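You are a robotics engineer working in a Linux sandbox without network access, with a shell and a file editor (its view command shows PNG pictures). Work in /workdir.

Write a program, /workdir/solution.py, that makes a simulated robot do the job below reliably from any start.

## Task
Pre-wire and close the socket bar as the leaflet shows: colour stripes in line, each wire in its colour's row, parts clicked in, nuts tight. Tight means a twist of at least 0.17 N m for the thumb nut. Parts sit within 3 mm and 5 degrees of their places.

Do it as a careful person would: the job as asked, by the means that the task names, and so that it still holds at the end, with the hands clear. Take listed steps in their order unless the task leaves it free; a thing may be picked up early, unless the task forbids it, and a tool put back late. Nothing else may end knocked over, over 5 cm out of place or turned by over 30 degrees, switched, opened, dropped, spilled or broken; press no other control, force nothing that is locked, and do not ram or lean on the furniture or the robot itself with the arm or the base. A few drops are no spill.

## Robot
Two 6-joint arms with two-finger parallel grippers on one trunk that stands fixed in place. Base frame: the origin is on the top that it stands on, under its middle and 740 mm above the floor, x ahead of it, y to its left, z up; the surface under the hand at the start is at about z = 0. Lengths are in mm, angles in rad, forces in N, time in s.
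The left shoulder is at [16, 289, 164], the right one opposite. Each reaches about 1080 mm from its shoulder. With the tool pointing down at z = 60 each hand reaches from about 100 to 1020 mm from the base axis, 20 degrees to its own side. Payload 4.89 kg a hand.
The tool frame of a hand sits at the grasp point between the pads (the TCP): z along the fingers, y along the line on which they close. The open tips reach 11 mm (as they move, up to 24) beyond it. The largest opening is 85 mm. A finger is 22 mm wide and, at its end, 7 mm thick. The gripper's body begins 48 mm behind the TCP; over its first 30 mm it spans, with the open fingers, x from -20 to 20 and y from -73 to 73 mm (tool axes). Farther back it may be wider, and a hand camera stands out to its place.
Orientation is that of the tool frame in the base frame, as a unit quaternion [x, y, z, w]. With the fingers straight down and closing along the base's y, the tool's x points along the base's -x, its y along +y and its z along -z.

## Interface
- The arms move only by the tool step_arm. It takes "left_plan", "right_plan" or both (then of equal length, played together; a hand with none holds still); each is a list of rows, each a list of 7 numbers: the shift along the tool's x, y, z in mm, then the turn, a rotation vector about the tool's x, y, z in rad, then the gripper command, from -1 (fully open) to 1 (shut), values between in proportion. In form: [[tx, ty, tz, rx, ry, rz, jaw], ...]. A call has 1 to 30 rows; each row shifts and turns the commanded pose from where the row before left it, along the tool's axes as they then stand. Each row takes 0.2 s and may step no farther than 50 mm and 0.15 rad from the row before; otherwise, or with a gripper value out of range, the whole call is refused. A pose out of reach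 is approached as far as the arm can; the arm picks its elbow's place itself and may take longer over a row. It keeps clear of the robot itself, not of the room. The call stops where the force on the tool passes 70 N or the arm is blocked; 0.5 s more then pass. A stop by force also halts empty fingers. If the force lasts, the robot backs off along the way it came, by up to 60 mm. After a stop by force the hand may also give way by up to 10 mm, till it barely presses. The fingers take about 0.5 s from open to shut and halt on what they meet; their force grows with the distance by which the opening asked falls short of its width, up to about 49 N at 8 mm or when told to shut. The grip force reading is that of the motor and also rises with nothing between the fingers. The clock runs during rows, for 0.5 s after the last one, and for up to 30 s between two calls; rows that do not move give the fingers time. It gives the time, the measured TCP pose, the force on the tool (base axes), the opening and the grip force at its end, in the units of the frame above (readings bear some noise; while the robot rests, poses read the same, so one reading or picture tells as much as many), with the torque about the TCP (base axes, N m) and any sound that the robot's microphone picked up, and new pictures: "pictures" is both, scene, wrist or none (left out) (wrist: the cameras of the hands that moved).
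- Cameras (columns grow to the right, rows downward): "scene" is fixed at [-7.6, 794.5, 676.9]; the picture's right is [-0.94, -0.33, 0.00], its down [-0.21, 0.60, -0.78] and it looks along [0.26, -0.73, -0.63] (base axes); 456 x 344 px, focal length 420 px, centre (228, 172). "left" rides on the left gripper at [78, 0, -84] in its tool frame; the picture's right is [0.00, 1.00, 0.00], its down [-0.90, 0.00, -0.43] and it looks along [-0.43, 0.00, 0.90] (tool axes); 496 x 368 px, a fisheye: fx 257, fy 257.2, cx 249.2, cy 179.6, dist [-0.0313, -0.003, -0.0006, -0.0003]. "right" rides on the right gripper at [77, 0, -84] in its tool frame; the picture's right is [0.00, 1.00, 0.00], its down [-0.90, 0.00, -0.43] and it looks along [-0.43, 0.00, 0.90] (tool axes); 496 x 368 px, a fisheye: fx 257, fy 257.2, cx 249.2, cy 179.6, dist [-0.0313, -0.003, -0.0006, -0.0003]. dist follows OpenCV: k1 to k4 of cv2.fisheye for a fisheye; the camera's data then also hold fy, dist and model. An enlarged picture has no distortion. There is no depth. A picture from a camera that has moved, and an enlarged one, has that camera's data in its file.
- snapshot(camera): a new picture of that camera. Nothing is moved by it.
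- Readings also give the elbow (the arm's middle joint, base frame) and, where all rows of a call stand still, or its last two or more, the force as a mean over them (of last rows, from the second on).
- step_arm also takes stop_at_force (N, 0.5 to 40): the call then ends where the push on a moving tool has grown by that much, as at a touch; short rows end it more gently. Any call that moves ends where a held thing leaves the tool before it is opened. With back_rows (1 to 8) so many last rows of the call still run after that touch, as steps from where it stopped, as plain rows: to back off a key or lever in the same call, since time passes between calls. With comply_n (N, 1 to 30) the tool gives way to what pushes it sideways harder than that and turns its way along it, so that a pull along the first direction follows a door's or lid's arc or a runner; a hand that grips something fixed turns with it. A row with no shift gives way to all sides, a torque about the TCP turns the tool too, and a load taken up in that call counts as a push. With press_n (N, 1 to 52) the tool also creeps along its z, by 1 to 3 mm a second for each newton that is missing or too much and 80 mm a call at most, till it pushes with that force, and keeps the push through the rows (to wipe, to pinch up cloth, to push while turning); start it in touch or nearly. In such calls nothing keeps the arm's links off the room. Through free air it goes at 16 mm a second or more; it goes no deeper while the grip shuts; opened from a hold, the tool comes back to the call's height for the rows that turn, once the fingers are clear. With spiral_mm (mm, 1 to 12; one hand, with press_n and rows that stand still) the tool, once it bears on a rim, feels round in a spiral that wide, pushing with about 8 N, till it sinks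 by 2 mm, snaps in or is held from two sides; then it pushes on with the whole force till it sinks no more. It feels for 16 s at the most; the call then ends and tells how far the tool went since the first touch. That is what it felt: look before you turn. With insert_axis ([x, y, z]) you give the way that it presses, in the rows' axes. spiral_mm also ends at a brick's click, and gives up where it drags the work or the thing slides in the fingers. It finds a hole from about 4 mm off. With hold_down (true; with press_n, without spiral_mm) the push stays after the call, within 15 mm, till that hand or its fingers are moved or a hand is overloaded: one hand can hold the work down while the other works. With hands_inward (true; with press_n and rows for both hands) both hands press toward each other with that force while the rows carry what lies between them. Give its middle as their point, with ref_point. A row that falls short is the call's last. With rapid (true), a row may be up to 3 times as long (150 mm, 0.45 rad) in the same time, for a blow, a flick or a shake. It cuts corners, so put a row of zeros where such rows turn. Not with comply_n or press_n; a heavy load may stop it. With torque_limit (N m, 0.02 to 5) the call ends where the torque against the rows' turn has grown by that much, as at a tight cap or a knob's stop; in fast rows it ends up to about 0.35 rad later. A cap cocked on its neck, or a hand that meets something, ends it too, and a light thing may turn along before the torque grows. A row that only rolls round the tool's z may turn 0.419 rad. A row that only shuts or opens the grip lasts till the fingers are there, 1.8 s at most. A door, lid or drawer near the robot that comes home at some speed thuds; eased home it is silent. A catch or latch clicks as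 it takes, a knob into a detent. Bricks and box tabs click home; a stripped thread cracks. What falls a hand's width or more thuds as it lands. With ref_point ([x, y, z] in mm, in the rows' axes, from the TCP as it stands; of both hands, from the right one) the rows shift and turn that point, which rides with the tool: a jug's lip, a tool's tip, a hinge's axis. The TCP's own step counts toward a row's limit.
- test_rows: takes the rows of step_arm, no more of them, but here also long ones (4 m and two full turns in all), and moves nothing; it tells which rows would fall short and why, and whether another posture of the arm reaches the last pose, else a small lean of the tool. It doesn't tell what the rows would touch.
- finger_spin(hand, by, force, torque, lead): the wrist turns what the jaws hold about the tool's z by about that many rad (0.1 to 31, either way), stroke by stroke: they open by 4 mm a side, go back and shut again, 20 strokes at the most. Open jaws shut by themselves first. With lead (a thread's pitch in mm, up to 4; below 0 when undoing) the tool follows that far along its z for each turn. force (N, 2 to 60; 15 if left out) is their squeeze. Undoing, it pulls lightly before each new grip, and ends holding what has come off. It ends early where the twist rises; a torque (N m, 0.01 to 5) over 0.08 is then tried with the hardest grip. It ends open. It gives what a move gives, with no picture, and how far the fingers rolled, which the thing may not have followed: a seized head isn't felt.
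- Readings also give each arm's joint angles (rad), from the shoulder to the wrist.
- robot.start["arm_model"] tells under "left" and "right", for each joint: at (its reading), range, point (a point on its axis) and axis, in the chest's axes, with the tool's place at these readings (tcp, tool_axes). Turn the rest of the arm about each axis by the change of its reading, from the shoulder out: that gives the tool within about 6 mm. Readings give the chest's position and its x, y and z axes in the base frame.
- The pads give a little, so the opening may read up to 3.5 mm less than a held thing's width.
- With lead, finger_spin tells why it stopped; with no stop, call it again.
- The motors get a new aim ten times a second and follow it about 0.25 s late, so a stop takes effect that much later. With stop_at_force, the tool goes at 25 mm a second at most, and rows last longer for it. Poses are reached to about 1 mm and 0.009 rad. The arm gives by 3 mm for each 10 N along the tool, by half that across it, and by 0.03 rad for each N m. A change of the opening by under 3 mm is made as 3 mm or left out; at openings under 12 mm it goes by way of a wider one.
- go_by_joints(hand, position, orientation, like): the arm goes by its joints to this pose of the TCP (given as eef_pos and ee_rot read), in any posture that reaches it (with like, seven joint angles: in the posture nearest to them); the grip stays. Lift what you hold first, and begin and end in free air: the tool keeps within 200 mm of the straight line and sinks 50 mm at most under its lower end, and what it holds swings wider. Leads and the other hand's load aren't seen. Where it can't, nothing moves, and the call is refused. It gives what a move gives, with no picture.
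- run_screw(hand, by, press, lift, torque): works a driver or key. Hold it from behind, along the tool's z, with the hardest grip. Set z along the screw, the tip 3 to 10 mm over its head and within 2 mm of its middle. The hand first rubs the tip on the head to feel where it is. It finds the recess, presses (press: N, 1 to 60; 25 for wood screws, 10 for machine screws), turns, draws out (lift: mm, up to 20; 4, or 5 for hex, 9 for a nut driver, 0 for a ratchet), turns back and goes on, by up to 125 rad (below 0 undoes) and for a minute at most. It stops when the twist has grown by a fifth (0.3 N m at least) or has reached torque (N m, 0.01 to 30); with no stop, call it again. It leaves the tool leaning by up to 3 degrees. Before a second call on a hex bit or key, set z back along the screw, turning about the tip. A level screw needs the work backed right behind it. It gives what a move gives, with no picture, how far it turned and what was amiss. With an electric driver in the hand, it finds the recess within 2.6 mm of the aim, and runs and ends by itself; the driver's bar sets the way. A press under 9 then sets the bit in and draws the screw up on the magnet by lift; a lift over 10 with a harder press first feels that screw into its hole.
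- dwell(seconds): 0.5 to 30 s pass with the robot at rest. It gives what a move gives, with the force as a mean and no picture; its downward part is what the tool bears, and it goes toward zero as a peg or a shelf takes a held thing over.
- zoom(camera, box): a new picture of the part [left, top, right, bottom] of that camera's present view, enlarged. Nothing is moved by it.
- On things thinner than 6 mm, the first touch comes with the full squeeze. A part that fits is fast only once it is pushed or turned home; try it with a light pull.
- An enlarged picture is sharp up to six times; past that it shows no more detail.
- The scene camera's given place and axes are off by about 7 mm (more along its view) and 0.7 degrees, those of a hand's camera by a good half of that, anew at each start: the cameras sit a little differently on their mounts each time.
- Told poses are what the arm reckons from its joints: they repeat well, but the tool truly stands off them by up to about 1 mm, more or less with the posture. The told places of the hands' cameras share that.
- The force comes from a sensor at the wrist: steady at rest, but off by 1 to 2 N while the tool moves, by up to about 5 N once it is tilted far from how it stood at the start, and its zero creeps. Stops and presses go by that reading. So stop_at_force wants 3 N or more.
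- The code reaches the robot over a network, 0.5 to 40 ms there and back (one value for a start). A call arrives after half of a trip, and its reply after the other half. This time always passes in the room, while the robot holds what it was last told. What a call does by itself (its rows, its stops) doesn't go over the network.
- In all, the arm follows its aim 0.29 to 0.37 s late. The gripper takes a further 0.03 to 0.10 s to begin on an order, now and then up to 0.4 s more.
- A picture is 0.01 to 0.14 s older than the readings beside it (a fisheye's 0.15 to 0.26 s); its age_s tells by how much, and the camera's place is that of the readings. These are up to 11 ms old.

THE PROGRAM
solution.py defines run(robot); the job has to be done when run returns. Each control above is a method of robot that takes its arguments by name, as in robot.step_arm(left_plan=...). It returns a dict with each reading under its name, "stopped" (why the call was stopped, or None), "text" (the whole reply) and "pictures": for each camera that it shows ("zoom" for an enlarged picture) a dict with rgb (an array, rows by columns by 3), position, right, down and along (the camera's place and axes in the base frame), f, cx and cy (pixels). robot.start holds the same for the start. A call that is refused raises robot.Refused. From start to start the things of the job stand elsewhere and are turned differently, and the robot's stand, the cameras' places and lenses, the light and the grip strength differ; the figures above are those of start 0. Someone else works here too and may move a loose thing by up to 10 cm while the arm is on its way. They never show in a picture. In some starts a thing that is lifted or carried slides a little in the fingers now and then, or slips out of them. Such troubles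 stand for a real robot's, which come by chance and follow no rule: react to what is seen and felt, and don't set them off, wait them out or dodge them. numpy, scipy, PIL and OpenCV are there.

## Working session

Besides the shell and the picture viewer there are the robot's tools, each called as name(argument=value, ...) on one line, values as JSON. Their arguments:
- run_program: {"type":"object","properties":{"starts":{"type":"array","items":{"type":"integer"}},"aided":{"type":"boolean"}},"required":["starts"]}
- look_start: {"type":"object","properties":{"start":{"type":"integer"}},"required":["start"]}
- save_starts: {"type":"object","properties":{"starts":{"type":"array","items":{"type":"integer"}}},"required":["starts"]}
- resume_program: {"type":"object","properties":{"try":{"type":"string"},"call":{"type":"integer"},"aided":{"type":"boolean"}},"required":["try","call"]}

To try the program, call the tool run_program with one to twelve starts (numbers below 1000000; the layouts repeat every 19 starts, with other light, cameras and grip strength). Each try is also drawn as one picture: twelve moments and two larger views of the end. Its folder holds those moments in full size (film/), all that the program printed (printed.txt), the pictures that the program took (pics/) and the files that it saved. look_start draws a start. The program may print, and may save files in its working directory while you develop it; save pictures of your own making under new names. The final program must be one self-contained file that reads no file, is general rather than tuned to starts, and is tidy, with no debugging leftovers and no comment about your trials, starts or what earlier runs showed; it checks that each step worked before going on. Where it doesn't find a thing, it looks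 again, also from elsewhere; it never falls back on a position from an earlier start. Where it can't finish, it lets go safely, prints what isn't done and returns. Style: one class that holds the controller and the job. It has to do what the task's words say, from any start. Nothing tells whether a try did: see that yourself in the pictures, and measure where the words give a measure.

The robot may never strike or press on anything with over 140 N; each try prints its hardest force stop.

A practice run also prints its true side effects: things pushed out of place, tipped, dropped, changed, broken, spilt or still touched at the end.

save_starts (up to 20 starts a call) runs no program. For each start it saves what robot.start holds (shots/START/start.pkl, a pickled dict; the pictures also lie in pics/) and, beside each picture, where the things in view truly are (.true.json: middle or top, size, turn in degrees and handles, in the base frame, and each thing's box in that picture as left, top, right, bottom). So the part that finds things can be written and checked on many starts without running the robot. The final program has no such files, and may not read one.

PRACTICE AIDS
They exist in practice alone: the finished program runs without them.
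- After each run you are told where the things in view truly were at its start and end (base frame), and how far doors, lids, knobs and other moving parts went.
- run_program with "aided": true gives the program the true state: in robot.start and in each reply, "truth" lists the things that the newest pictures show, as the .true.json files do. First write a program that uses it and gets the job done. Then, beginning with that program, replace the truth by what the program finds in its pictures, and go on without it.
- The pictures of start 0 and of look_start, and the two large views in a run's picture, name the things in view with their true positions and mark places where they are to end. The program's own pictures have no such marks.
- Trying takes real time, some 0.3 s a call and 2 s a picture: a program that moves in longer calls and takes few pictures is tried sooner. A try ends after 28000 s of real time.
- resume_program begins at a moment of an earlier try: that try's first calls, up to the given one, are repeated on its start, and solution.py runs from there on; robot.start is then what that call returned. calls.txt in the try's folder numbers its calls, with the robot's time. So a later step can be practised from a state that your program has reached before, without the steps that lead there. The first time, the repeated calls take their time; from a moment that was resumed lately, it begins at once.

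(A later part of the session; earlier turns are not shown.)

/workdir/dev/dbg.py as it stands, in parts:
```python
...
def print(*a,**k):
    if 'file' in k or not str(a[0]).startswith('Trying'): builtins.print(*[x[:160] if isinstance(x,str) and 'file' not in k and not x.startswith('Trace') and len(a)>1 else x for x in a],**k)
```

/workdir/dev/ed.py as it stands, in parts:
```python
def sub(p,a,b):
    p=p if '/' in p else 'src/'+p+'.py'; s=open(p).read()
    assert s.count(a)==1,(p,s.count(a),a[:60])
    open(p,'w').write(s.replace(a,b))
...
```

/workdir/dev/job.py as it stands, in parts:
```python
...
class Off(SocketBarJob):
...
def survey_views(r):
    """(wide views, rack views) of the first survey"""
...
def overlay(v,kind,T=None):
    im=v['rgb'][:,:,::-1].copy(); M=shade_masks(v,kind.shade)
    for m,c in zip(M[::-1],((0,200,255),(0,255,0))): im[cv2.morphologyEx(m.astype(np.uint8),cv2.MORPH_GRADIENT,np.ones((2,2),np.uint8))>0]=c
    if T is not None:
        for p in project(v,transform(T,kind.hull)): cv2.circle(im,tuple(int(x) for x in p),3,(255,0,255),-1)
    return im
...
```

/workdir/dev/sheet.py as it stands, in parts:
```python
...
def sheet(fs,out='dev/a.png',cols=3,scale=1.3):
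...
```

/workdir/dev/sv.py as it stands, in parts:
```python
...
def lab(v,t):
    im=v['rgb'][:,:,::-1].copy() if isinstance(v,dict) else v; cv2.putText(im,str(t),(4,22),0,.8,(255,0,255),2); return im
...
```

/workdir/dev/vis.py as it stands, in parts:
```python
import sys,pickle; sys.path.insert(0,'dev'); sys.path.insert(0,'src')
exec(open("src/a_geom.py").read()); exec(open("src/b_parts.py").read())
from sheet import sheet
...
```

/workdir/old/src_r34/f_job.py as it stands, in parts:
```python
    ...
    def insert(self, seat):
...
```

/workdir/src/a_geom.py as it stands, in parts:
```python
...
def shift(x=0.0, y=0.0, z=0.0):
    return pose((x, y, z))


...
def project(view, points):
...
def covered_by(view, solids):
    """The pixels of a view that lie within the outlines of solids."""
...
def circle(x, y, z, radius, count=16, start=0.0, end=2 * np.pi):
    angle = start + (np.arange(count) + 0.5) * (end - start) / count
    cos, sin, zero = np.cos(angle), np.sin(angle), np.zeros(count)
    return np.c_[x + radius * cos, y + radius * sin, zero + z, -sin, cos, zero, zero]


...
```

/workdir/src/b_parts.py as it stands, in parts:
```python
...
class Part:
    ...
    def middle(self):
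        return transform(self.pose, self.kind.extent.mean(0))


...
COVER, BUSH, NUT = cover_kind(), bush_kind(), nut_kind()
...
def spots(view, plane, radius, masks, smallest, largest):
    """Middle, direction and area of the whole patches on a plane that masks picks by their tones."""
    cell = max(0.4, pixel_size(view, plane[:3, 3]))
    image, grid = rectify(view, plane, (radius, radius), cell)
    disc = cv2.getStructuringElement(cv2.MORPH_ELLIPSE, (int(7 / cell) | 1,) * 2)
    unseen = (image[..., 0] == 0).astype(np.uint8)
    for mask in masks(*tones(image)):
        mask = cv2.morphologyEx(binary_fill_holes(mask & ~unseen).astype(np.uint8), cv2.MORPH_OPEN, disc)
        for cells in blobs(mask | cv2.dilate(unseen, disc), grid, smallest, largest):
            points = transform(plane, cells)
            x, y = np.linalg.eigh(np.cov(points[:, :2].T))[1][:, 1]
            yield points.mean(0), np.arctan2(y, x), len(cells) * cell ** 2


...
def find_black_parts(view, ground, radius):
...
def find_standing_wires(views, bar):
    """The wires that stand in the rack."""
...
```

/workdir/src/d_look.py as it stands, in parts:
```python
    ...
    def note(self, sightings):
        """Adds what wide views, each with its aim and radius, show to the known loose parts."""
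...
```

```bash
cd /workdir && cat src/e_plan.py src/f_job.py dev/dbg.py dev/t8.py; cat dev/job.py dev/an.py dev/raw.sh dev/ex.py dev/x.py dev/sv.py
```

```text
    # ------------------------------------------------------------ planning

    def free_spot(self, but=None):
        """The point of the mat, in the bar's frame, that has the most room around it."""
        solids = [(inv(frame) @ self.bar, each[None]) for frame, each in self.solids(but)[2:]]

        def merit(point):
            room = min(least_gap(each, transform(frame, [point])) for frame, each in solids)
            return room - 0.05 * abs(transform(self.bar, point)[1])

        return max(product(range(-320, 340, 20), range(-140, 40, 20), [MAT_TOP]), key=merit)

    def grip_costs(self, kind, place, obstacles, seated=False):
        """How awkward each pair of hand and grip is that can hold a part at a pose."""
        costs = {}
        for grip in kind.grips:
            tool = place @ grip.tool
            lean = np.pi - tilt_of(tool)
            if lean > 1.1 or (seated and not grip.firm):
                continue
            room = gripper_boxes(grip.width + FINGER_ROOM, grip.width)
            gap = obstacles.gap(shift(z=1.5 * grip.shallow) @ tool, room)
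            for hand in HANDS if gap > 0.3 else ():
                spare = min(self.spare_reach(hand, shift(z=z) @ tool) for z in (0, PICK_HOVER))
                if spare > -15:
                    costs[hand, grip] = (grip.cost / 2 + (12 if seated else 4) * lean + 0.5 * max(0, 4 - gap) +
                                         0.1 * max(0, 8 - gap) + 0.1 * max(0, 15 - spare) +
                                         0.1 * self.twist(hand, tool) + 0.7 * (hand != self.hand))
        return costs

    def moves(self, part, seat):
        """The ways to move a part on, cheapest first: hand, grip, goal in the bar's frame, and whether
        that is the seat. Where no grip suits both ends well, the part goes by way of the mat."""
        kind, obstacles = part.kind, Obstacles(self.solids(part))
        here = self.grip_costs(kind, part.pose, obstacles)

        def ranked(goals):
            options = []
            for key, cost in here.items():
                cost += 3 * part.tried.count(key[1])
                ends = [(cost + costs[key], *key, goal, last) for goal, last, costs in goals if key in costs]
                options += sorted(ends, key=lambda option: option[0])[:2]
            return sorted(options, key=lambda option: option[0])

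        seats = [seat @ upright((0, 0, 0), 2 * np.pi * i / kind.turns) for i in range(kind.turns)]
        goals = seats = [(goal, True, self.grip_costs(kind, self.bar @ goal, obstacles, True)) for goal in seats]
        yield from (option for option in ranked(seats)[:12] if option[0] < 10)
        spot = self.free_spot(part)
        places = [kind.resting(spot, yaw, rest) for rest in kind.rests for yaw in ALONG + ACROSS]
        stages = [(place, self.grip_costs(kind, self.bar @ place, obstacles)) for place in places]
        for _ in range(2):
            onward = [min((costs[key] + cost for _, _, after in goals for key, cost in after.items() if key in costs),
                          default=np.inf) for _, costs in stages]
            goals = seats + [(place, False, {key: cost + rest + 3 for key, cost in costs.items()})
                             for (place, costs), rest in zip(stages, onward) if rest < np.inf]
        yield from sorted(ranked(goals)[:120], key=lambda option: option[0] + 3 * (option[1] != self.hand))

    def plan(self, part, seat):
        """Grip, goal and finality of the best move that an arm can make, with that arm brought out."""
        reached = {}
        for cost, hand, grip, goal, last in self.moves(part, seat):
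            if (hand, grip) not in reached:
                self.take_over(hand)
                reached[hand, grip] = self.within_reach(part.pose @ grip.tool, hover=PICK_HOVER)
            if reached[hand, grip]:
                self.take_over(hand)
                if self.within_reach(part.pose @ grip.tool, self.bar @ goal @ grip.tool, hover=PICK_HOVER):
                    self.say('plan', part.kind.name, hand, 'last', last, 'cost', cost, 'w', grip.width, 'lean', np.pi - tilt_of(part.pose @ grip.tool), np.pi - tilt_of(goal @ grip.tool), grip.tool[:3, 3], goal)
                    return grip, goal, last
        return None

    # ------------------------------------------------------------ handling

    def pick(self, part, grip):
        kind = part.kind
        self.travel(shift(z=PICK_HOVER) @ part.pose @ grip.tool, opening=grip.width + FINGER_ROOM)
        self.locate(part)
        part.views, part.tried = (), (*part.tried, grip)
        tool = part.pose @ grip.tool
        self.move(shift(z=30) @ tool, rest=1)
        if self.move(shift(z=3 * grip.shallow) @ tool, step=5, rest=1, stop_at_force=10):
            raise Retry(f"a finger met something beside the {kind.name}")
        if grip.shallow:
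            self.move(shift(z=-4.5) @ tool, step=0.6, stop_at_force=4)
            self.say('floor', (self.tool() - tool)[:3, 3])
            self.move(shift(z=0.9) @ self.tool(), rest=1)
        slip = inv(self.tool()) @ tool
        self.move(opening=0)
        if abs(self.width() - grip.width) > 2.5:
            raise Retry(f"the {kind.name} is not between the fingers")
        self.loose.remove(part)
        in_hand = pose(slip[:3, 3] * (1, 0, 1), rotvec_of(slip) * (0, 1, 0)) @ inv(grip.tool)
        self.held, self.grip = Part(kind, in_hand), grip
        lifted = shift(*(15 * part.pose[:3, 2] if part.racked else (0, 0, 15))) @ self.aim[self.hand]
        self.move(*interpolate(self.aim[self.hand], [lifted], 8, 0.1)[1:], shift(z=PICK_HOVER - 15) @ lifted, step=21)

    def release(self):
        """Takes the load off, lets go and draws back; returns the part as it was left."""
        self.move(self.tool())
        part = Part(self.held.kind, self.tool() @ self.held.pose)
        self.held = None
        self.move(opening=max(13, self.grip.width + 8))
        self.move(shift(z=PICK_HOVER) @ self.aim[self.hand], step=20, rest=1)
        return part

    def set_down(self, place):
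        self.travel(shift(z=35) @ self.bar @ place @ inv(self.held.pose))
        self.sight_held()
        goal = self.bar @ place @ inv(self.held.pose)
        self.move(shift(z=8) @ goal, step=10, stop_at_force=10)
        self.move(shift(z=-10) @ goal, step=1, stop_at_force=4)
        self.loose.append(self.release())

    def lay_aside(self):
        """Lowers whatever is held, however it sits in the fingers, onto the mat."""
        spot = transform(self.bar, self.free_spot())
        self.travel(shift(*(spot + (0, 0, 100) - self.tool()[:3, 3])) @ self.tool(), exactly=False)
        self.move(shift(z=-85) @ self.tool(), step=3, stop_at_force=4)
        self.lost = self.release().middle

    def line_up(self, seat):
        """Sights the bar past the held part, brings that over its seat and sights it too."""
        kind, views = self.held.kind, []
        above = shift(z=kind.hover) @ self.bar @ seat @ inv(self.held.pose)
        asides = [(0, 0)] if kind.is_wire and not self.grip.shallow else [(-40, 50), (-40, -50)]
        asides = [(0, 80), (0, -80)] if kind is COVER else asides
        axes, obstacles = upright((0, 0, 0), heading_of(above)), Obstacles(self.solids())
        stations = [shift(*transform(axes, (x, y, 0))) @ above for x, y in asides]
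        for tool in sorted(stations, key=lambda tool: distance(tool, self.tool())):
            while len(stations) > 1 and tool[2, 3] < 250 and self.clearance(obstacles, tool) < 14:
                tool = shift(z=10) @ tool
            self.travel(tool, exactly=False)
            views.append(self.seat_view(kind, seat))
        self.sight_bar(kind, seat, views)
        if distance(self.tool(), above) > 5:
            self.travel(shift(z=kind.hover) @ self.bar @ seat @ inv(self.held.pose))
        self.sight_held()

    def lower(self, seat):
        """Feeds the held part in as far as it goes lightly; returns the aim that has it seated."""
        def goal():
            return self.bar @ seat @ inv(self.held.pose)

        def entered():
            return self.clicked or (self.tool() - goal())[2, 3] < kind.home

        kind = self.held.kind
        for _ in range(4):
            self.line_up(seat)
            self.move(shift(z=kind.hover) @ goal(), shift(z=kind.entry) @ goal(), step=12, rest=1)
            self.say('entry', (self.tool() @ self.held.pose - goal() @ self.held.pose)[:2, 3])
            self.move(shift(z=-1) @ goal(), step=1.5 + kind.entry / 30, stop_at_force=11)
            self.say('lowered', (self.tool() - goal())[2, 3], 'off', (self.tool() @ self.held.pose - goal() @ self.held.pose)[:2, 3])
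            if not entered():
                self.sight_held()
            if not entered():
                self.move(rest=1, press_n=20 if kind in MODULES else 9, spiral_mm=3,
                          insert_axis=(-goal()[2, :3]).tolist())
                self.say('spiral', (self.tool() - goal())[:3, 3])
            if entered():
                return shift(z=(goal() - self.aim[self.hand])[2, 3]) @ self.aim[self.hand]
            self.move(shift(z=kind.hover) @ goal(), step=15)
        raise Retry(f"the {kind.name} does not go in")

    def push(self, goal, forces):
        """Pushes down past goal, harder each time, till something clicks."""
        for force in forces:
            if not self.clicked:
                self.move(shift(z=-force / STIFFNESS) @ goal, step=2)

    def press_home(self, kind, seat):
        """Presses a part that stands in its seat home with the finger tips; tells whether it is."""
        opening = 38.5 if kind is BUSH else 0
        top = transform(self.bar @ seat, (0, 0, kind.extent[1, 2] + tip_reach(opening)))
        tools = [pointing_down(top, yaw_of(self.bar) + yaw) for yaw in (ACROSS if kind.is_wire else ALONG)]
        tool = min(tools, key=lambda tool: self.twist(self.hand, tool))
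        self.travel(shift(z=45) @ tool, opening=opening)
        self.move(shift(z=12) @ tool, step=8)
        self.push(tool, (25, 40, 55))
        height = (self.tool() - tool)[2, 3]
        self.say('pressed', height, self.clicked)
        self.move(shift(z=PICK_HOVER) @ tool, step=15, rest=1)
        return self.clicked or height < 1

    def tighten(self, seat, height):
        """Spins down the nut whose top stands so high over its seat; tells whether it got tight."""
        nut = shift(z=height) @ self.bar @ seat
        tool = pointing_down(transform(nut, (0, 0, tip_reach(25) - 8.5)), self.bearing(self.hand, nut[:3, 3]))
        self.travel(shift(z=30) @ tool, opening=36)
        self.move(tool, step=8, rest=1)
        for _ in range(6):
            self.state = self.robot.finger_spin(hand=self.hand, by=31, force=15, torque=NUT_TORQUE, lead=1.0)
            self.aim[self.hand] = self.tool()
            tight = "torque" in str(self.state["stopped"])
            if tight:
                break
        self.move(shift(z=PICK_HOVER) @ self.tool(), step=15, rest=1)
        return tight

    def sits_home(self, kind, seat):
        """Whether a look shows a part right in its seat."""
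        place = self.bar @ seat
        found, share = fit([self.close_up(kind, place)], kind.shape, place, (3, 3, 3, 0, 0, 0.01), (2.5, 1.2, 0.6))
        self.say('check', inv(place) @ found, share)
        return share > 0.45 and distance(found, place) < 3.5

    def fasten(self, part, seat):
        """Clicks or screws home a part that has been left in its seat, and checks that it is."""
        kind = part.kind
        if kind is NUT:
            done = self.tighten(seat, (part.pose - self.bar @ seat)[2, 3]) and self.sits_home(kind, seat)
        elif kind is COVER:
            done = self.sits_home(kind, seat)
        else:
            done = self.clicked or (kind not in TAILS.values() and self.press_home(kind, seat))
        if not done:
            self.loose.append(part)
            raise Retry(f"the {kind.name} is not home")

    # ------------------------------------------------------------ the job

    def stands_in(self, part, seat):
        """Whether a loose part only wants fastening."""
        kind, off = part.kind, inv(self.bar @ seat) @ part.pose
        turn = wrap(yaw_of(off) * kind.turns) / kind.turns * (kind.turns < 8)
        return (norm(off[:2, 3]) < 2.5 and off[2, 3] < kind.home and tilt_of(off) < 0.15 and abs(turn) < 0.08 and
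                kind not in TAILS.values())

    def advance(self, kind, seat):
        """Takes a part of a kind one move nearer to its seat; tells whether it is fitted."""
        part = self.choose(kind)
        move = self.plan(part, seat)
        if not part.views or part.views[0]["hand"] != self.hand:
            self.inspect(part, move and heading_of(part.pose @ move[0].tool))
            move = self.plan(part, seat)
        self.clicked = False
        if self.stands_in(part, seat):
            self.loose.remove(part)
            self.fasten(replace(part, views=()), seat)
            return True
        if move is None:
            self.loose.remove(part)
            self.loose.insert(0, replace(part, views=()))
            raise Retry(f"the {kind.name} can't be gripped where it lies")
        grip, goal, last = move
        if part.views[0]["hand"] != self.hand:
            return False
        self.pick(part, grip)
        if not last:
            self.set_down(goal)
            return False
        aim = self.lower(goal)
        if kind.clicks:
            self.push(aim, (20, 30, 42))
        part = self.release()
        self.say('released', (part.pose - self.bar @ seat)[2, 3], 'clicked', self.clicked)
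        self.fasten(part, seat)
        return True

    def back_off(self):
        """Frees the hand and lifts it."""
        if not self.held:
            self.move(opening=min(85, max(self.width(), self.opening[self.hand] - FINGER_ROOM) + FINGER_ROOM))
        self.move(shift(z=np.clip(130 - self.tool()[2, 3], 0, 60)) @ self.tool(), step=20)
        if self.held:
            self.lay_aside()

    def install(self, kind, seat):
        troubled = False
        for _ in range(14):
            try:
                if troubled:
                    self.back_off()
                troubled = False
                if self.advance(kind, seat):
                    self.fitted.append(Part(kind, seat))
                    return
            except Retry as reason:
                print(f"Trying again: {reason}.")
                self.say('RETRY', reason)
                troubled = True
        raise Failed(f"the {kind.name} could not be fitted")

    def prepare(self):
        self.hand = "left"
        self.swing(0.1)
        self.hand = None
        self.take_over("left")
        self.find_bar()
        self.calibrate()
        self.take_over("right")
        self.calibrate()
        self.survey()

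    def run(self):
        try:
            if self.bar is None:
                self.prepare()
            for kind, seat in STEPS[len(self.fitted):]:
                self.save()
                self.say('=====', len(self.fitted), kind.name)
                self.install(kind, seat)
            self.save()
            print("The socket bar is assembled.")
        except (Failed, Retry, self.robot.Refused) as reason:
            print(f"Stopped: {reason}. Not fitted:", ", ".join(kind.name for kind, _ in STEPS[len(self.fitted):]))
            self.say('STOPPED', reason)
            self.back_off()
        self.swing(-0.1 * SIDE[self.hand])


import pickle, time, sys, traceback
np.set_printoptions(precision=2,suppress=True,linewidth=170)
def desc(T): return f"{T[:3,3]} r{np.degrees(rotvec_of(upright((0,0,0),-yaw_of(T))@T))[:2]} yaw {np.degrees(yaw_of(T)):.2f}"
class Spy:
    """logs every call to log.txt"""
    def __init__(s,robot):
        s._r=robot; s.start=robot.start; s.Refused=robot.Refused; s.n=0; s.log=open('log.txt','w',buffering=1)
    def __getattr__(s,name):
        f=getattr(s._r,name)
        def call(**k):
            r=f(**k); s.n+=1
            if 'truth' in r: s.truth=r['truth']
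            if name=='test_rows':
                if 'fall short' in r['text']: print(f'#{s.n} test',r['text'][:200].replace('\n',' '),file=s.log)
                return r
            if name in('zoom','snapshot'):
                if 'truth' in r: s.truth=r['truth']
                return r
            hs=[h for h in HANDS if h+'_plan' in k or k.get('hand')==h] or HANDS
            known=('time','chest','head','left_','right_','left joints','right joints','stopped','pictures')
            extra=[l for l in r['text'].split('\n') if not l.startswith(known)]
            opts={a:b for a,b in k.items() if not a.endswith('_plan') and a!='hand'}
            for h in hs:
                q=Rotation.from_quat(r[h+'_ee_rot']).as_matrix()
                print(f"#{s.n} {r['time']:.0f}s {name[:4]} {h[0]} {r[h+'_eef_pos']} y{np.degrees(np.arctan2(-q[0,1],q[1,1])):.1f} t{np.degrees(np.arccos(min(1,-q[2,2]))):.1f} F{r[h+'_ft_force']} o{r[h+'_opening']} g{r[h+'_grip_force']}",opts or '',r['stopped'] or '',*extra,file=s.log)
            return r
        return call
class Dbg(SocketBarJob):
    def say(s,*a): print('  ',*[desc(x) if isinstance(x,np.ndarray) and x.shape==(4,4) else round(float(x),2) if isinstance(x,float) else x for x in a],file=s.robot.log)
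    def tell(s,*names):
        T=s.robot.__dict__.get('truth')
        if T:
            T=T['things'] if isinstance(T,dict) else T
            for t in T:
                if any(n in t['name'] for n in names): s.say('TRUE',t['name'],t['centre'],t['yaw'],t['tilt'])
            s.say('BELIEF bar',s.bar,*(['held',transform(s.tool()@s.held.pose,s.held.kind.extent.mean(0))] if s.held else []))
    def zoom(s,*a,**k):
        v=super().zoom(*a,**k)
        d=dict(v); d['rgb']=cv2.imencode('.png',v['rgb'])[1]; d['hand']=s.hand; d['mount']=s.mount[s.hand]; d['bar']=s.bar; d['point']=a[0]; d['width']=s.width(); d['truth']=s.robot.__dict__.get('truth')
        pickle.dump(d,open(f'v{s.robot.n:04d}.pkl','wb')); s.say('view',s.robot.n); return v
    def save(s):
        d={k:v for k,v in s.__dict__.items() if k not in('robot','state','loose','fitted','held','grip')}
        d['loose']=[(p.kind.name,p.pose) for p in s.loose]; d['fitted']=[(p.kind.name,p.pose) for p in s.fitted]
        with open('states.pkl','ab') as f: pickle.dump((s.robot.n,d),f)
        s.say('SAVED at call',s.robot.n)
    @classmethod
    def restore(cls,robot,run,n):
        import glob
        a=str(run).split('.')
        s=cls.__new__(cls); f=open(glob.glob(f'/workdir/runs/{int(a[0]):03d}_start'+(a[1] if len(a)>1 else '*')+'/states.pkl')[0],'rb')
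        while True:
            try: m,d=pickle.load(f)
            except EOFError: break
            if m>n: break
            s.__dict__.update(d); at=m
        assert at==n,(at,n)
        K={k.name:k for k,_ in STEPS}
        s.loose=[Part(K[k],T) for k,T in s.loose]; s.fitted=[Part(K[k],T) for k,T in s.fitted]; s.held=s.grip=s.lost=None; s.loose.sort(key=lambda p: distance(p.pose,s.bar)) if int(a[0])<39 else 0
        s.state=robot.start; s.robot=Spy(robot); s.robot.n=n; return s
import builtins
def print(*a,**k):
    if 'file' in k or not str(a[0]).startswith('Trying'): builtins.print(*[x[:160] if isinstance(x,str) and 'file' not in k and not x.startswith('Trace') and len(a)>1 else x for x in a],**k)

class Dropper(Dbg):
    DROP=range(20)
    dropped=-1
    def move(s,*path,**k):
        n=len(s.fitted)
        if s.held and k.get('step')==30 and n in s.DROP and s.dropped<n:
            s.dropped=n
            rng=np.random.default_rng(int(abs(s.bar[0,3])*1000)+n)
            P=interpolate(s.aim[s.hand],path,30,.14); P=P[1:2+int(rng.random()*(len(P)-3))]
            super().move(*P,step=31,turn=.15)
            s.lost=transform(s.tool(),s.held.middle); s.held=None
            super().move(opening=min(85,s.width()+12)); s.say('NOTE dropped at',s.lost)
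            raise Retry('dropped on purpose')
        return super().move(*path,**k)
def run(robot):
    j=Dropper(Spy(robot))
    try: j.run()
    except Exception: j.say(traceback.format_exc()); print(traceback.format_exc()[-600:])
"""offline access to the job class"""
import sys,glob; sys.path.insert(0,'dev')
from sv import *
exec(''.join(open(f).read() for f in sorted(glob.glob('src/[c-y]_*.py'))))
class Off(SocketBarJob):
    def __init__(s,bar,quiet=True):
        s.bar=bar; s.loose=[]; s.fitted=[]; s.held=None; s.hand='right'; s.quiet=quiet
        s.base={'left':np.array([60.,420]),'right':np.array([60.,-420])}
    def say(s,*a):
        if not s.quiet: print(*[desc(x) if isinstance(x,np.ndarray) and x.shape==(4,4) else x for x in a])
    def save(s): pass
def survey_views(r):
    """(wide views, rack views) of the first survey"""
    ns=nums(r); V=[L(r,n) for n in ns[15:24]]
    V=[v for v in V if v['hand']=='right']; out=[];rack=[]
    for v in V:
        p=transform(inv(v['bar']),v['point'])
        if abs(p[2]-15)<.5 and len(rack)<2: rack.append(v)
        elif abs(p[2])<.5 and abs(p[1])>5 and not rack: out.append(v)
    return out,rack
import re
KIND={k.name:k for k,_ in STEPS}
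def exams(r):
    """(kind, views' numbers, point, step) of each examine in a run"""
    out=[];ns=[];step=0
    for l in open(rd(r)+'/log.txt'):
        m=re.match(r'\s+view (\d+)',l)
        if m: ns.append(int(m[1]))
        if '=====' in l: step=int(l.split()[1])
        m=re.match(r'\s+examine (\w+ \w+) .*from \[(.*)\]',l)
        if m: out.append((KIND[m[1]],ns[-3:],np.array(m[2].split(),float),step))
    return out
def overlay(v,kind,T=None):
    im=v['rgb'][:,:,::-1].copy(); M=shade_masks(v,kind.shade)
    for m,c in zip(M[::-1],((0,200,255),(0,255,0))): im[cv2.morphologyEx(m.astype(np.uint8),cv2.MORPH_GRADIENT,np.ones((2,2),np.uint8))>0]=c
    if T is not None:
        for p in project(v,transform(T,kind.hull)): cv2.circle(im,tuple(int(x) for x in p),3,(255,0,255),-1)
    return im
def state(r,n=10**9):
    """offline job as saved last before call n"""
    f=open(rd(r)+'/states.pkl','rb'); j=Off(None)
    while True:
        try: m,d=pickle.load(f)
        except EOFError: break
        if m>n: break
        j.__dict__.update(d)
    j.loose=[Part(KIND[k],T) for k,T in j.loose]; j.fitted=[Part(KIND[k],T) for k,T in j.fitted]; return j
COL=[(0,170,0),(0,0,255),(255,0,0),(0,160,255),(200,0,200),(120,120,120),(0,0,0),(200,200,0)]
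def scatter(x,y,c,title,S=430):
    im=np.full((S,S,3),255,np.uint8); x=np.array(x,float); y=np.array(y,float)
    f=lambda a,v:30+(S-40)*(v-a.min())/np.ptp(a)
    for v in np.arange(-1000,1000,50):
        if x.min()<v<x.max(): cv2.line(im,(int(f(x,v)),0),(int(f(x,v)),S),(230,230,230)); cv2.putText(im,str(v),(int(f(x,v))-10,S-4),0,.35,(0,0,0))
        if y.min()<v<y.max(): cv2.line(im,(0,S-int(f(y,v))),(S,S-int(f(y,v))),(230,230,230)); cv2.putText(im,str(v),(0,S-int(f(y,v))),0,.35,(0,0,0))
    for a,b,k in zip(x,y,c): cv2.circle(im,(int(f(x,a)),S-int(f(y,b))),2,COL[k],-1)
    cv2.putText(im,title,(35,14),0,.5,(0,0,0)); return im
"""an.py RUN[.START] : anomalies in logs"""
import sys,glob,re
import numpy as np
a=sys.argv[1].split('.'); W=int(sys.argv[2]) if len(sys.argv)>2 else 150
num=lambda s:[float(x) for x in re.findall(r'-?\d+\.?\d*(?:e-?\d+)?',s)]
for f in sorted(glob.glob(f'/workdir/runs/{int(a[0]):03d}_start'+(a[1] if len(a)>1 else '*')+'/log.txt'),key=lambda f:int(re.findall(r'start(\d+)',f)[0])):
    st=int(re.findall(r'start(\d+)',f)[0]); print('##',st,'layout',st%19); step='-'; call=0; L=open(f).read().split('\n'); out=[]; noted=[]
    for l in L:
        t=l.strip(); bad=False
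        m=re.match(r'#(\d+) ',l) or re.match(r'   view (\d+)',l)
        if m: call=int(m.group(1))
        if t.startswith('====='): step=t.split()[1]
        elif t.startswith(('noted','wire')): noted.append(t.split()[1][0]+t.split()[2][0])
        elif t.startswith('cal'): bad=num(t)[0]<7 or num(t)[7]>.2
        elif t.startswith(('RETRY','STOPPED','spiral','Trace','File','NOTE','examine','strays','pressed','floor')) or 'Error' in t: bad=True
        elif t.startswith('inspect'): n=num(t); bad=n[-2]<.6 or (n[-1]>6)
        elif t.startswith('locate'): n=num(t); bad=n[-3]<.5 or n[-2]>2.5 or n[-1]>.5
        elif t.startswith(('bar','guide')): n=num(t); bad=n[-1]<.6 or max(map(abs,n[:2]))>2.5
        elif t.startswith('held'): n=num(t); bad=n[-1]<.6 or max(map(abs,n[:2]))>1.0 or abs(n[2])>2 or max(map(abs,n[3:6]))>1
        elif t.startswith('entry'): bad=max(map(abs,num(t)))>1.0
        elif t.startswith('check'): n=num(t); bad=n[-1]<.55 or abs(n[2])>2
        elif t.startswith('plan'): bad='last True' not in t or num(t.split('lean')[1])[0]>.3; t=t[:t.index('[')]
        elif t.startswith('released'): bad='False' in t and step not in('16','18','19')
        elif l.startswith('#'):
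            bad=bool(re.search('left the|out of reach|passed|block|thud|crack',l)) or ('heard' in l and 'snap' not in l)
        if bad and (not out or out[-1][1]!=t): out.append((f'{step}/{call}',t))
    from collections import Counter
    c=Counter(noted[:20]); exp={'gl':3,'rl':3,'bl':3,'gt':1,'rt':1,'bt':1,'bc':1,'sm':4,'tn':2,'cb':1}
    if noted and dict(c)!=exp: print('  survey',dict(c))
    M=int(sys.argv[3]) if len(sys.argv)>3 else 14
    for k,t in (out if len(out)<=M else out[:M-3]+[('...',len(out))]+out[-3:]): print(' ',k,re.sub(r'  +',' ',str(t))[:W])
#!/bin/bash
# raw.sh RUN.START FROM TO [width]
r=${1%%.*}; s=${1#*.}
awk -v a=$2 -v b=$3 '/^#/{n=substr($1,2)+0} /^   view/{n=$2+0} n>=a&&n<=b&&!/^   view/' /workdir/runs/$(printf %03d $r)_start$s/log.txt | sed -E "s/, 'insert_axis[^}]*//; s/stopped in row [0-9]+ \((left|right) hand\)://; s/the force on the tool changed.*tool got/FSTOP/; s/; the commanded pose is now the measured one//; s/the (left|right) tool went since the first touch:/went/; s/ step / /; s/  +/ /g; s/\{'stop_at_force': ([0-9]+)\}/sf\1/; s/\{'press_n': 9, 'spiral_mm': 3\}/SPIRAL/; s/it sank and bears again, or is held from two sides/SANK/; s/hand out of reach, approached as far as the arm can/OOR/; s/[0-9]+s //" | cut -c1-${4:-150}
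"""ex.py RUN.START:i ... : redo examines offline"""
import sys,time; sys.path.insert(0,'dev')
from job import *
ims=[]
for a in sys.argv[1:]:
    r,i=a.split(':'); k,ns,c,step=exams(r)[int(i)]; V=[L(r,n) for n in ns]; j=state(r,ns[0]); j.bar=V[0]['bar']; t=time.time()
    mine=[p for p in j.loose if p.kind is k]; near=min(mine,key=lambda p:norm(p.middle-c))
    j.loose.remove(near if norm(near.middle-c)<25 else mine[-1])
    tops=list(filter(j.is_new,find_module_tops(V,k,c))) if k in MODULES else []
    f=misfit_of(V,k,*j.known_solids(k)); T,cost=search_pose(f,k,c); F,sh=settle_pose(V,k,T)
    print(a,k.name,desc(T),f(transform(T,k.hull)[None]).T,'->',desc(F),round(sh,2),[round(refine(V,k,x,5.)[1],2) for x in tops[:3]],round(time.time()-t,1))
    ims+=[draw({**v,'rgb':overlay(v,k,T)[:,:,::-1]},k.shape.visible(v,F),F,s=1) if sh>0 else overlay(v,k,T) for v in V]
sheet(ims,cols=6 if len(ims)>3 else 3,scale=.5 if len(ims)>3 else .8)
import sys; sys.path.insert(0,'dev')
from job import *
import time
from collections import Counter
for r in sys.argv[1:]:
    W,R=survey_views(r); j=Off(W[-1]['bar']); t=time.time()
    if len(R)==2: j.loose=find_standing_wires(R,j.bar)
    w=[f"{p.kind.name[0]}{p.kind.name.split()[1][0]}{getattr(p,'score',0):.2f}/{p.share:.2f}" for p in j.loose]; t1=time.time()-t; n=len(j.loose)
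    j.note([(v,v['point'],200) for v in W])
    print(r,len(W),len(R),f'{t1:.1f}s {time.time()-t-t1:.1f}s',dict(Counter(p.kind.name[:4] for p in j.loose[n:])),[round(p.share,2) for p in j.loose if p.kind is COVER],n,*[x for x in w if x[1]=='t' or float(x[-4:])<.8 or float(x[2:6])<.6])
import sys; sys.path.insert(0,'dev')
from vis import *
import glob
def rd(run):
    a=str(run).split('.'); return sorted(glob.glob(f'runs/{int(a[0]):03d}_start'+(a[1] if len(a)>1 else '*')))[0]
def L(run,n):
    d=rd(run)
    v=pickle.load(open(f'{d}/v{int(n):04d}.pkl','rb')); v['rgb']=cv2.imdecode(v['rgb'],1); return v
def nums(run): return sorted(int(f[-8:-4]) for f in glob.glob(rd(run)+'/v[0-9]*.pkl'))
def lab(v,t):
    im=v['rgb'][:,:,::-1].copy() if isinstance(v,dict) else v; cv2.putText(im,str(t),(4,22),0,.8,(255,0,255),2); return im
if __name__=='__main__':
    run,cols,scale=sys.argv[1],int(sys.argv[2]),float(sys.argv[3]); ns=[]
    for a in sys.argv[4:] or ['0-9999']:
        lo,hi=(a.split('-')*2)[:2]; ns+=[n for n in nums(run) if int(lo)<=n<=int(hi)]
    sheet([lab(L(run,n),n) for n in ns],cols=cols,scale=scale)
def gridded(v,plane,half,cell=.08,tick=5):
    im,g=rectify(v,plane,half,cell); im=im[::-1,:,::-1].astype(np.uint8).copy(); H=im.shape[0]
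    for x in np.arange(-(half[0]//tick)*tick,half[0]+.1,tick):
        for y in np.arange(-(half[1]//tick)*tick,half[1]+.1,tick):
            cv2.drawMarker(im,(int(round((x+half[0])/cell)),H-1-int(round((y+half[1])/cell))),(255,0,255) if x or y else (0,255,255),0,7)
    return im
```

```bash
cd /workdir && nproc && free -g | head -2 && df -h . | tail -1 && ls runs/035_start11 | head -8 && ls runs/035_start11 | wc -l && cat > dev/x.py <<'EOF'
import sys; sys.path.insert(0,'dev')
from job import *
import time
from collections import Counter
for r in sys.argv[1:]:
    W,R=survey_views(r); j=Off(W[-1]['bar']); t=time.time()
    if len(R)==2: j.loose=find_standing_wires(R,j.bar)
    t1=time.time()-t; n=len(j.loose)
    j.note([(v,v['point'],200) for v in W])
    print(r,len(W),len(R),f'{t1:.1f}s {time.time()-t-t1:.1f}s',dict(Counter(p.kind.name[:4] for p in j.loose[n:])),n)
EOF
python3 dev/x.py 33.1 33.2 33.3 33.4 33.5 33.6 35.7 35.8 35.9 35.10 35.11 35.12 35.13 35.14 35.15 35.16 35.17 35.18 2>&1 | tail -22; ./mk full
```

```text
2
               total        used        free      shared  buff/cache   available
Mem:               3           0           3           0           0           3
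/dev/vda        252G  2.4G   79G   3% /
calls.txt
film.png
log.txt
printed.txt
solution.py
states.pkl
v0005.pkl
v0007.pkl
130
33.1 5 2 1.1s 4.8s {'back': 1, 'sock': 3, 'swit': 1, 'cabl': 1, 'thum': 2} 12
33.2 5 2 1.1s 4.6s {'back': 1, 'swit': 1, 'sock': 3, 'cabl': 1, 'thum': 2} 12
33.3 5 2 1.1s 4.5s {'back': 1, 'sock': 3, 'swit': 1, 'cabl': 1, 'thum': 2} 12
33.4 5 2 1.1s 4.6s {'back': 1, 'sock': 3, 'swit': 1, 'cabl': 1, 'thum': 2} 12
33.5 5 2 1.1s 4.4s {'back': 1, 'sock': 3, 'swit': 1, 'cabl': 1, 'thum': 2} 12
33.6 5 2 1.1s 4.4s {'back': 1, 'sock': 3, 'swit': 1, 'cabl': 1, 'thum': 2} 12
35.7 5 2 1.1s 4.6s {'back': 1, 'swit': 1, 'sock': 3, 'thum': 3} 12
35.8 5 2 1.1s 4.6s {'back': 1, 'swit': 1, 'sock': 3, 'cabl': 1, 'thum': 3} 12
35.9 5 2 1.1s 4.6s {'back': 1, 'swit': 1, 'sock': 3, 'cabl': 1, 'thum': 2} 12
35.10 5 2 1.1s 4.6s {'back': 1, 'sock': 3, 'swit': 1, 'cabl': 1, 'thum': 2} 12
35.11 5 2 1.1s 4.6s {'back': 1, 'sock': 3, 'swit': 1, 'cabl': 1, 'thum': 3} 12
35.12 5 2 1.1s 4.6s {'back': 1, 'sock': 3, 'swit': 1, 'cabl': 1, 'thum': 2} 12
35.13 5 2 1.1s 4.6s {'back': 1, 'swit': 1, 'sock': 3, 'cabl': 1, 'thum': 2} 12
35.14 5 2 1.1s 4.5s {'back': 1, 'sock': 3, 'swit': 1, 'cabl': 1, 'thum': 2} 12
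35.15 5 2 1.1s 4.6s {'back': 1, 'swit': 1, 'sock': 3, 'cabl': 1, 'thum': 2} 12
35.16 5 2 1.1s 4.5s {'back': 1, 'sock': 3, 'swit': 1, 'cabl': 1, 'thum': 2} 12
35.17 5 2 1.1s 4.7s {'back': 1, 'sock': 3, 'swit': 1, 'cabl': 1, 'thum': 2} 12
35.18 5 2 1.0s 3.9s {'back': 1, 'swit': 1, 'sock': 3, 'cabl': 1, 'thum': 2} 12
built
```

```bash
cd /workdir && cat > dev/y.py <<'EOF'
import sys; sys.path.insert(0,'dev')
from job import *
import json
ims=[]
for r in sys.argv[1:]:
    W,R=survey_views(r); j=Off(W[-1]['bar'])
    j.loose=find_standing_wires(R,j.bar)
    j.note([(v,v['point'],200) for v in W])
    for p in j.loose:
        if p.kind in (NUT,BUSH):
            print(r,p.kind.name,p.middle.round())
            v=min(W,key=lambda v:norm(v['point']-p.middle)); c=project(v,p.middle).astype(int)
            im=cv2.copyMakeBorder(v['rgb'][:,:,::-1],80,80,80,80,0)[c[1]:c[1]+160,c[0]:c[0]+160]
            ims.append(lab(cv2.resize(im,(240,240)),r+p.kind.name[-4:]))
sheet(ims,cols=6,scale=1)
EOF
python3 dev/y.py 35.7 35.8 35.11; cat runs/035_start7/printed.txt | head; ls shots | head -50
```

```text
35.7 thumb nut [368. 130.  16.]
35.7 thumb nut [ 453. -213.   16.]
35.7 thumb nut [ 439. -356.   16.]
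35.8 cable bush [360. 226.  15.]
35.8 thumb nut [122. 676.   8.]
35.8 thumb nut [313. -85.  16.]
35.8 thumb nut [ 409. -208.   16.]
35.11 cable bush [440. 336.  15.]
35.11 thumb nut [171. 777.   8.]
35.11 thumb nut [393. -39.  16.]
35.11 thumb nut [ 461. -220.   16.]
Stopped: the socket module can't be gripped where it lies. Not fitted: socket module, socket module, socket module, green link, red link, blue link, green link, green link, red link, red link, blue link, blue link, green tail, red tail, blue tail, back cover, cable bush, thumb nut, thumb nut
0
1
10
100
101
102
103
104
105
106
107
108
109
11
110
111
112
113
114
115
116
117
118
119
12
13
14
15
16
17
18
2
3
4
5
6
7
8
9
```

View /workdir/dev/a.png

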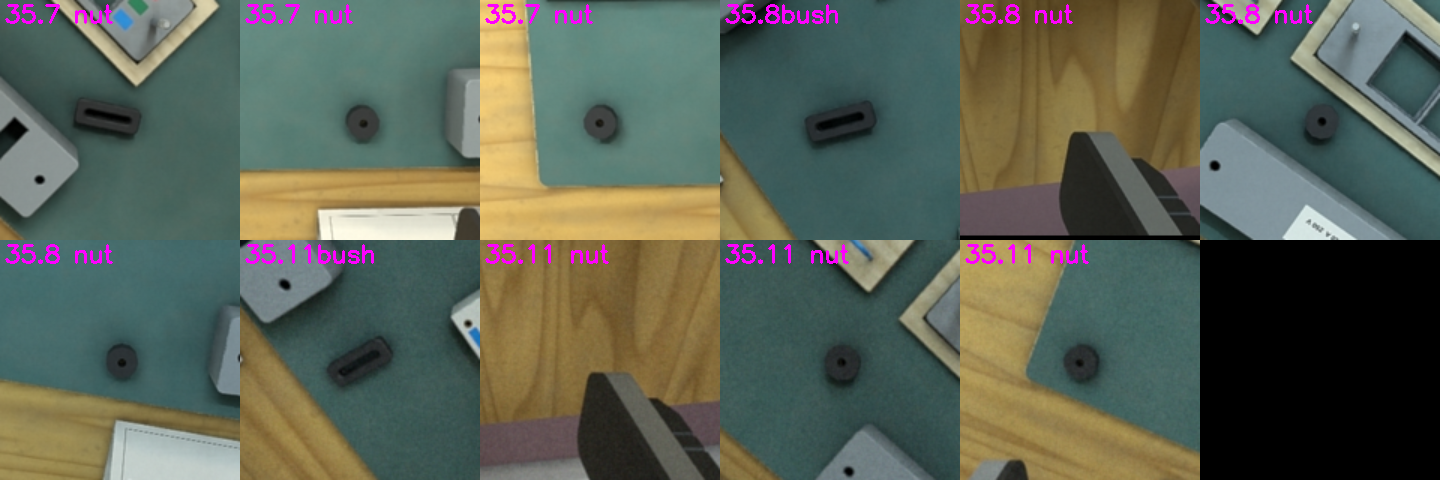

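```bash
cd /workdir && cat > dev/y.py <<'EOF'
import sys; sys.path.insert(0,'dev')
from job import *
ims=[]
for r,pt in (('35.7',(368,130,16)),('35.8',(122,676,8)),('39.8',(122,676,8))):
    W,R=survey_views(r); pt=np.array(pt,float)
    for v in W:
        for p in find_black_parts(v,shift(*v['point'][:2],8),250):
            if norm(p.middle-pt)<40:
                print(r,v['point'].round(),p.kind.name,p.middle.round(),len(v['solids'][0][1]))
                im=overlay(v,NUT); c=covered_by(v,[(t,e) for t,b in v['solids'] for e in b]); im[c]=im[c]//2+(60,0,0)
                cv2.circle(im,tuple(int(x) for x in project(v,p.middle)),30,(255,0,255),2); ims.append(im)
sheet(ims,cols=3,scale=.6)
EOF
python3 dev/y.py
```

```text
35.7 [345. 369.  21.] thumb nut [368. 130.  16.] 9
35.7 [345. 219.  21.] cable bush [373. 118.  14.] 9
35.7 [345.  49.  21.] cable bush [373. 119.  14.] 9
35.7 [ 345. -121.   21.] thumb nut [375. 114.  16.] 9
35.8 [295. 419.  21.] thumb nut [125. 667.  16.] 9
```

View /workdir/dev/a.png

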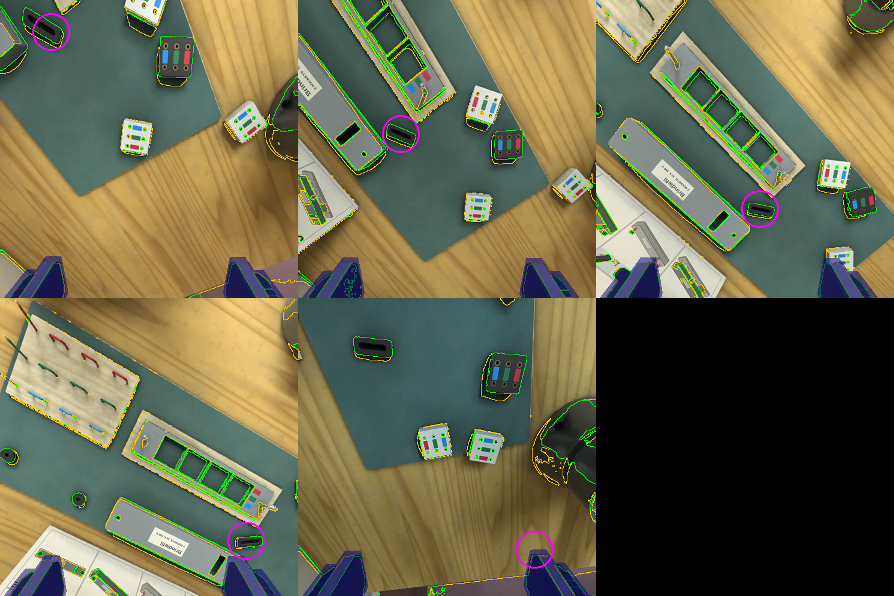

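```bash
cd /workdir && PYTHONPATH=dev python3 - <<'EOP'
from ed import *
sub('src/b_parts.py',"unseen = (image[..., 0] == 0).astype(np.uint8)","unseen = np.pad(image[1:-1, 1:-1, 0] == 0, 1, constant_values=True).astype(np.uint8)")
EOP
cat dev/ed.py; python3 dev/x.py 33.3 35.7 35.8 35.9 35.11 35.15 35.18 && ./mk full
```

```text
def sub(p,a,b):
    p=p if '/' in p else 'src/'+p+'.py'; s=open(p).read()
    assert s.count(a)==1,(p,s.count(a),a[:60])
    open(p,'w').write(s.replace(a,b))
def between(p,a,b,new):
    """replace from a up to (not including) b"""
    p=p if '/' in p else 'src/'+p+'.py'; s=open(p).read()
    assert s.count(a)==1,(p,s.count(a),a[:60])
    i=s.index(a); j=s.index(b,i+1) if b else len(s)
    open(p,'w').write(s[:i]+new+s[j:])
33.3 5 2 1.1s 4.9s {'back': 1, 'sock': 3, 'swit': 1, 'cabl': 1, 'thum': 2} 12
35.7 5 2 1.1s 5.0s {'back': 1, 'swit': 1, 'sock': 3, 'cabl': 1, 'thum': 2} 12
35.8 5 2 1.1s 4.6s {'back': 1, 'swit': 1, 'sock': 3, 'cabl': 1, 'thum': 2} 12
35.9 5 2 1.1s 4.9s {'back': 1, 'swit': 1, 'sock': 3, 'cabl': 1, 'thum': 2} 12
35.11 5 2 1.1s 4.6s {'back': 1, 'sock': 3, 'swit': 1, 'cabl': 1, 'thum': 2} 12
35.15 5 2 1.1s 4.8s {'back': 1, 'swit': 1, 'sock': 3, 'cabl': 1, 'thum': 2} 12
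35.18 5 2 1.1s 4.6s {'back': 1, 'swit': 1, 'sock': 3, 'cabl': 1, 'thum': 2} 12
built
```

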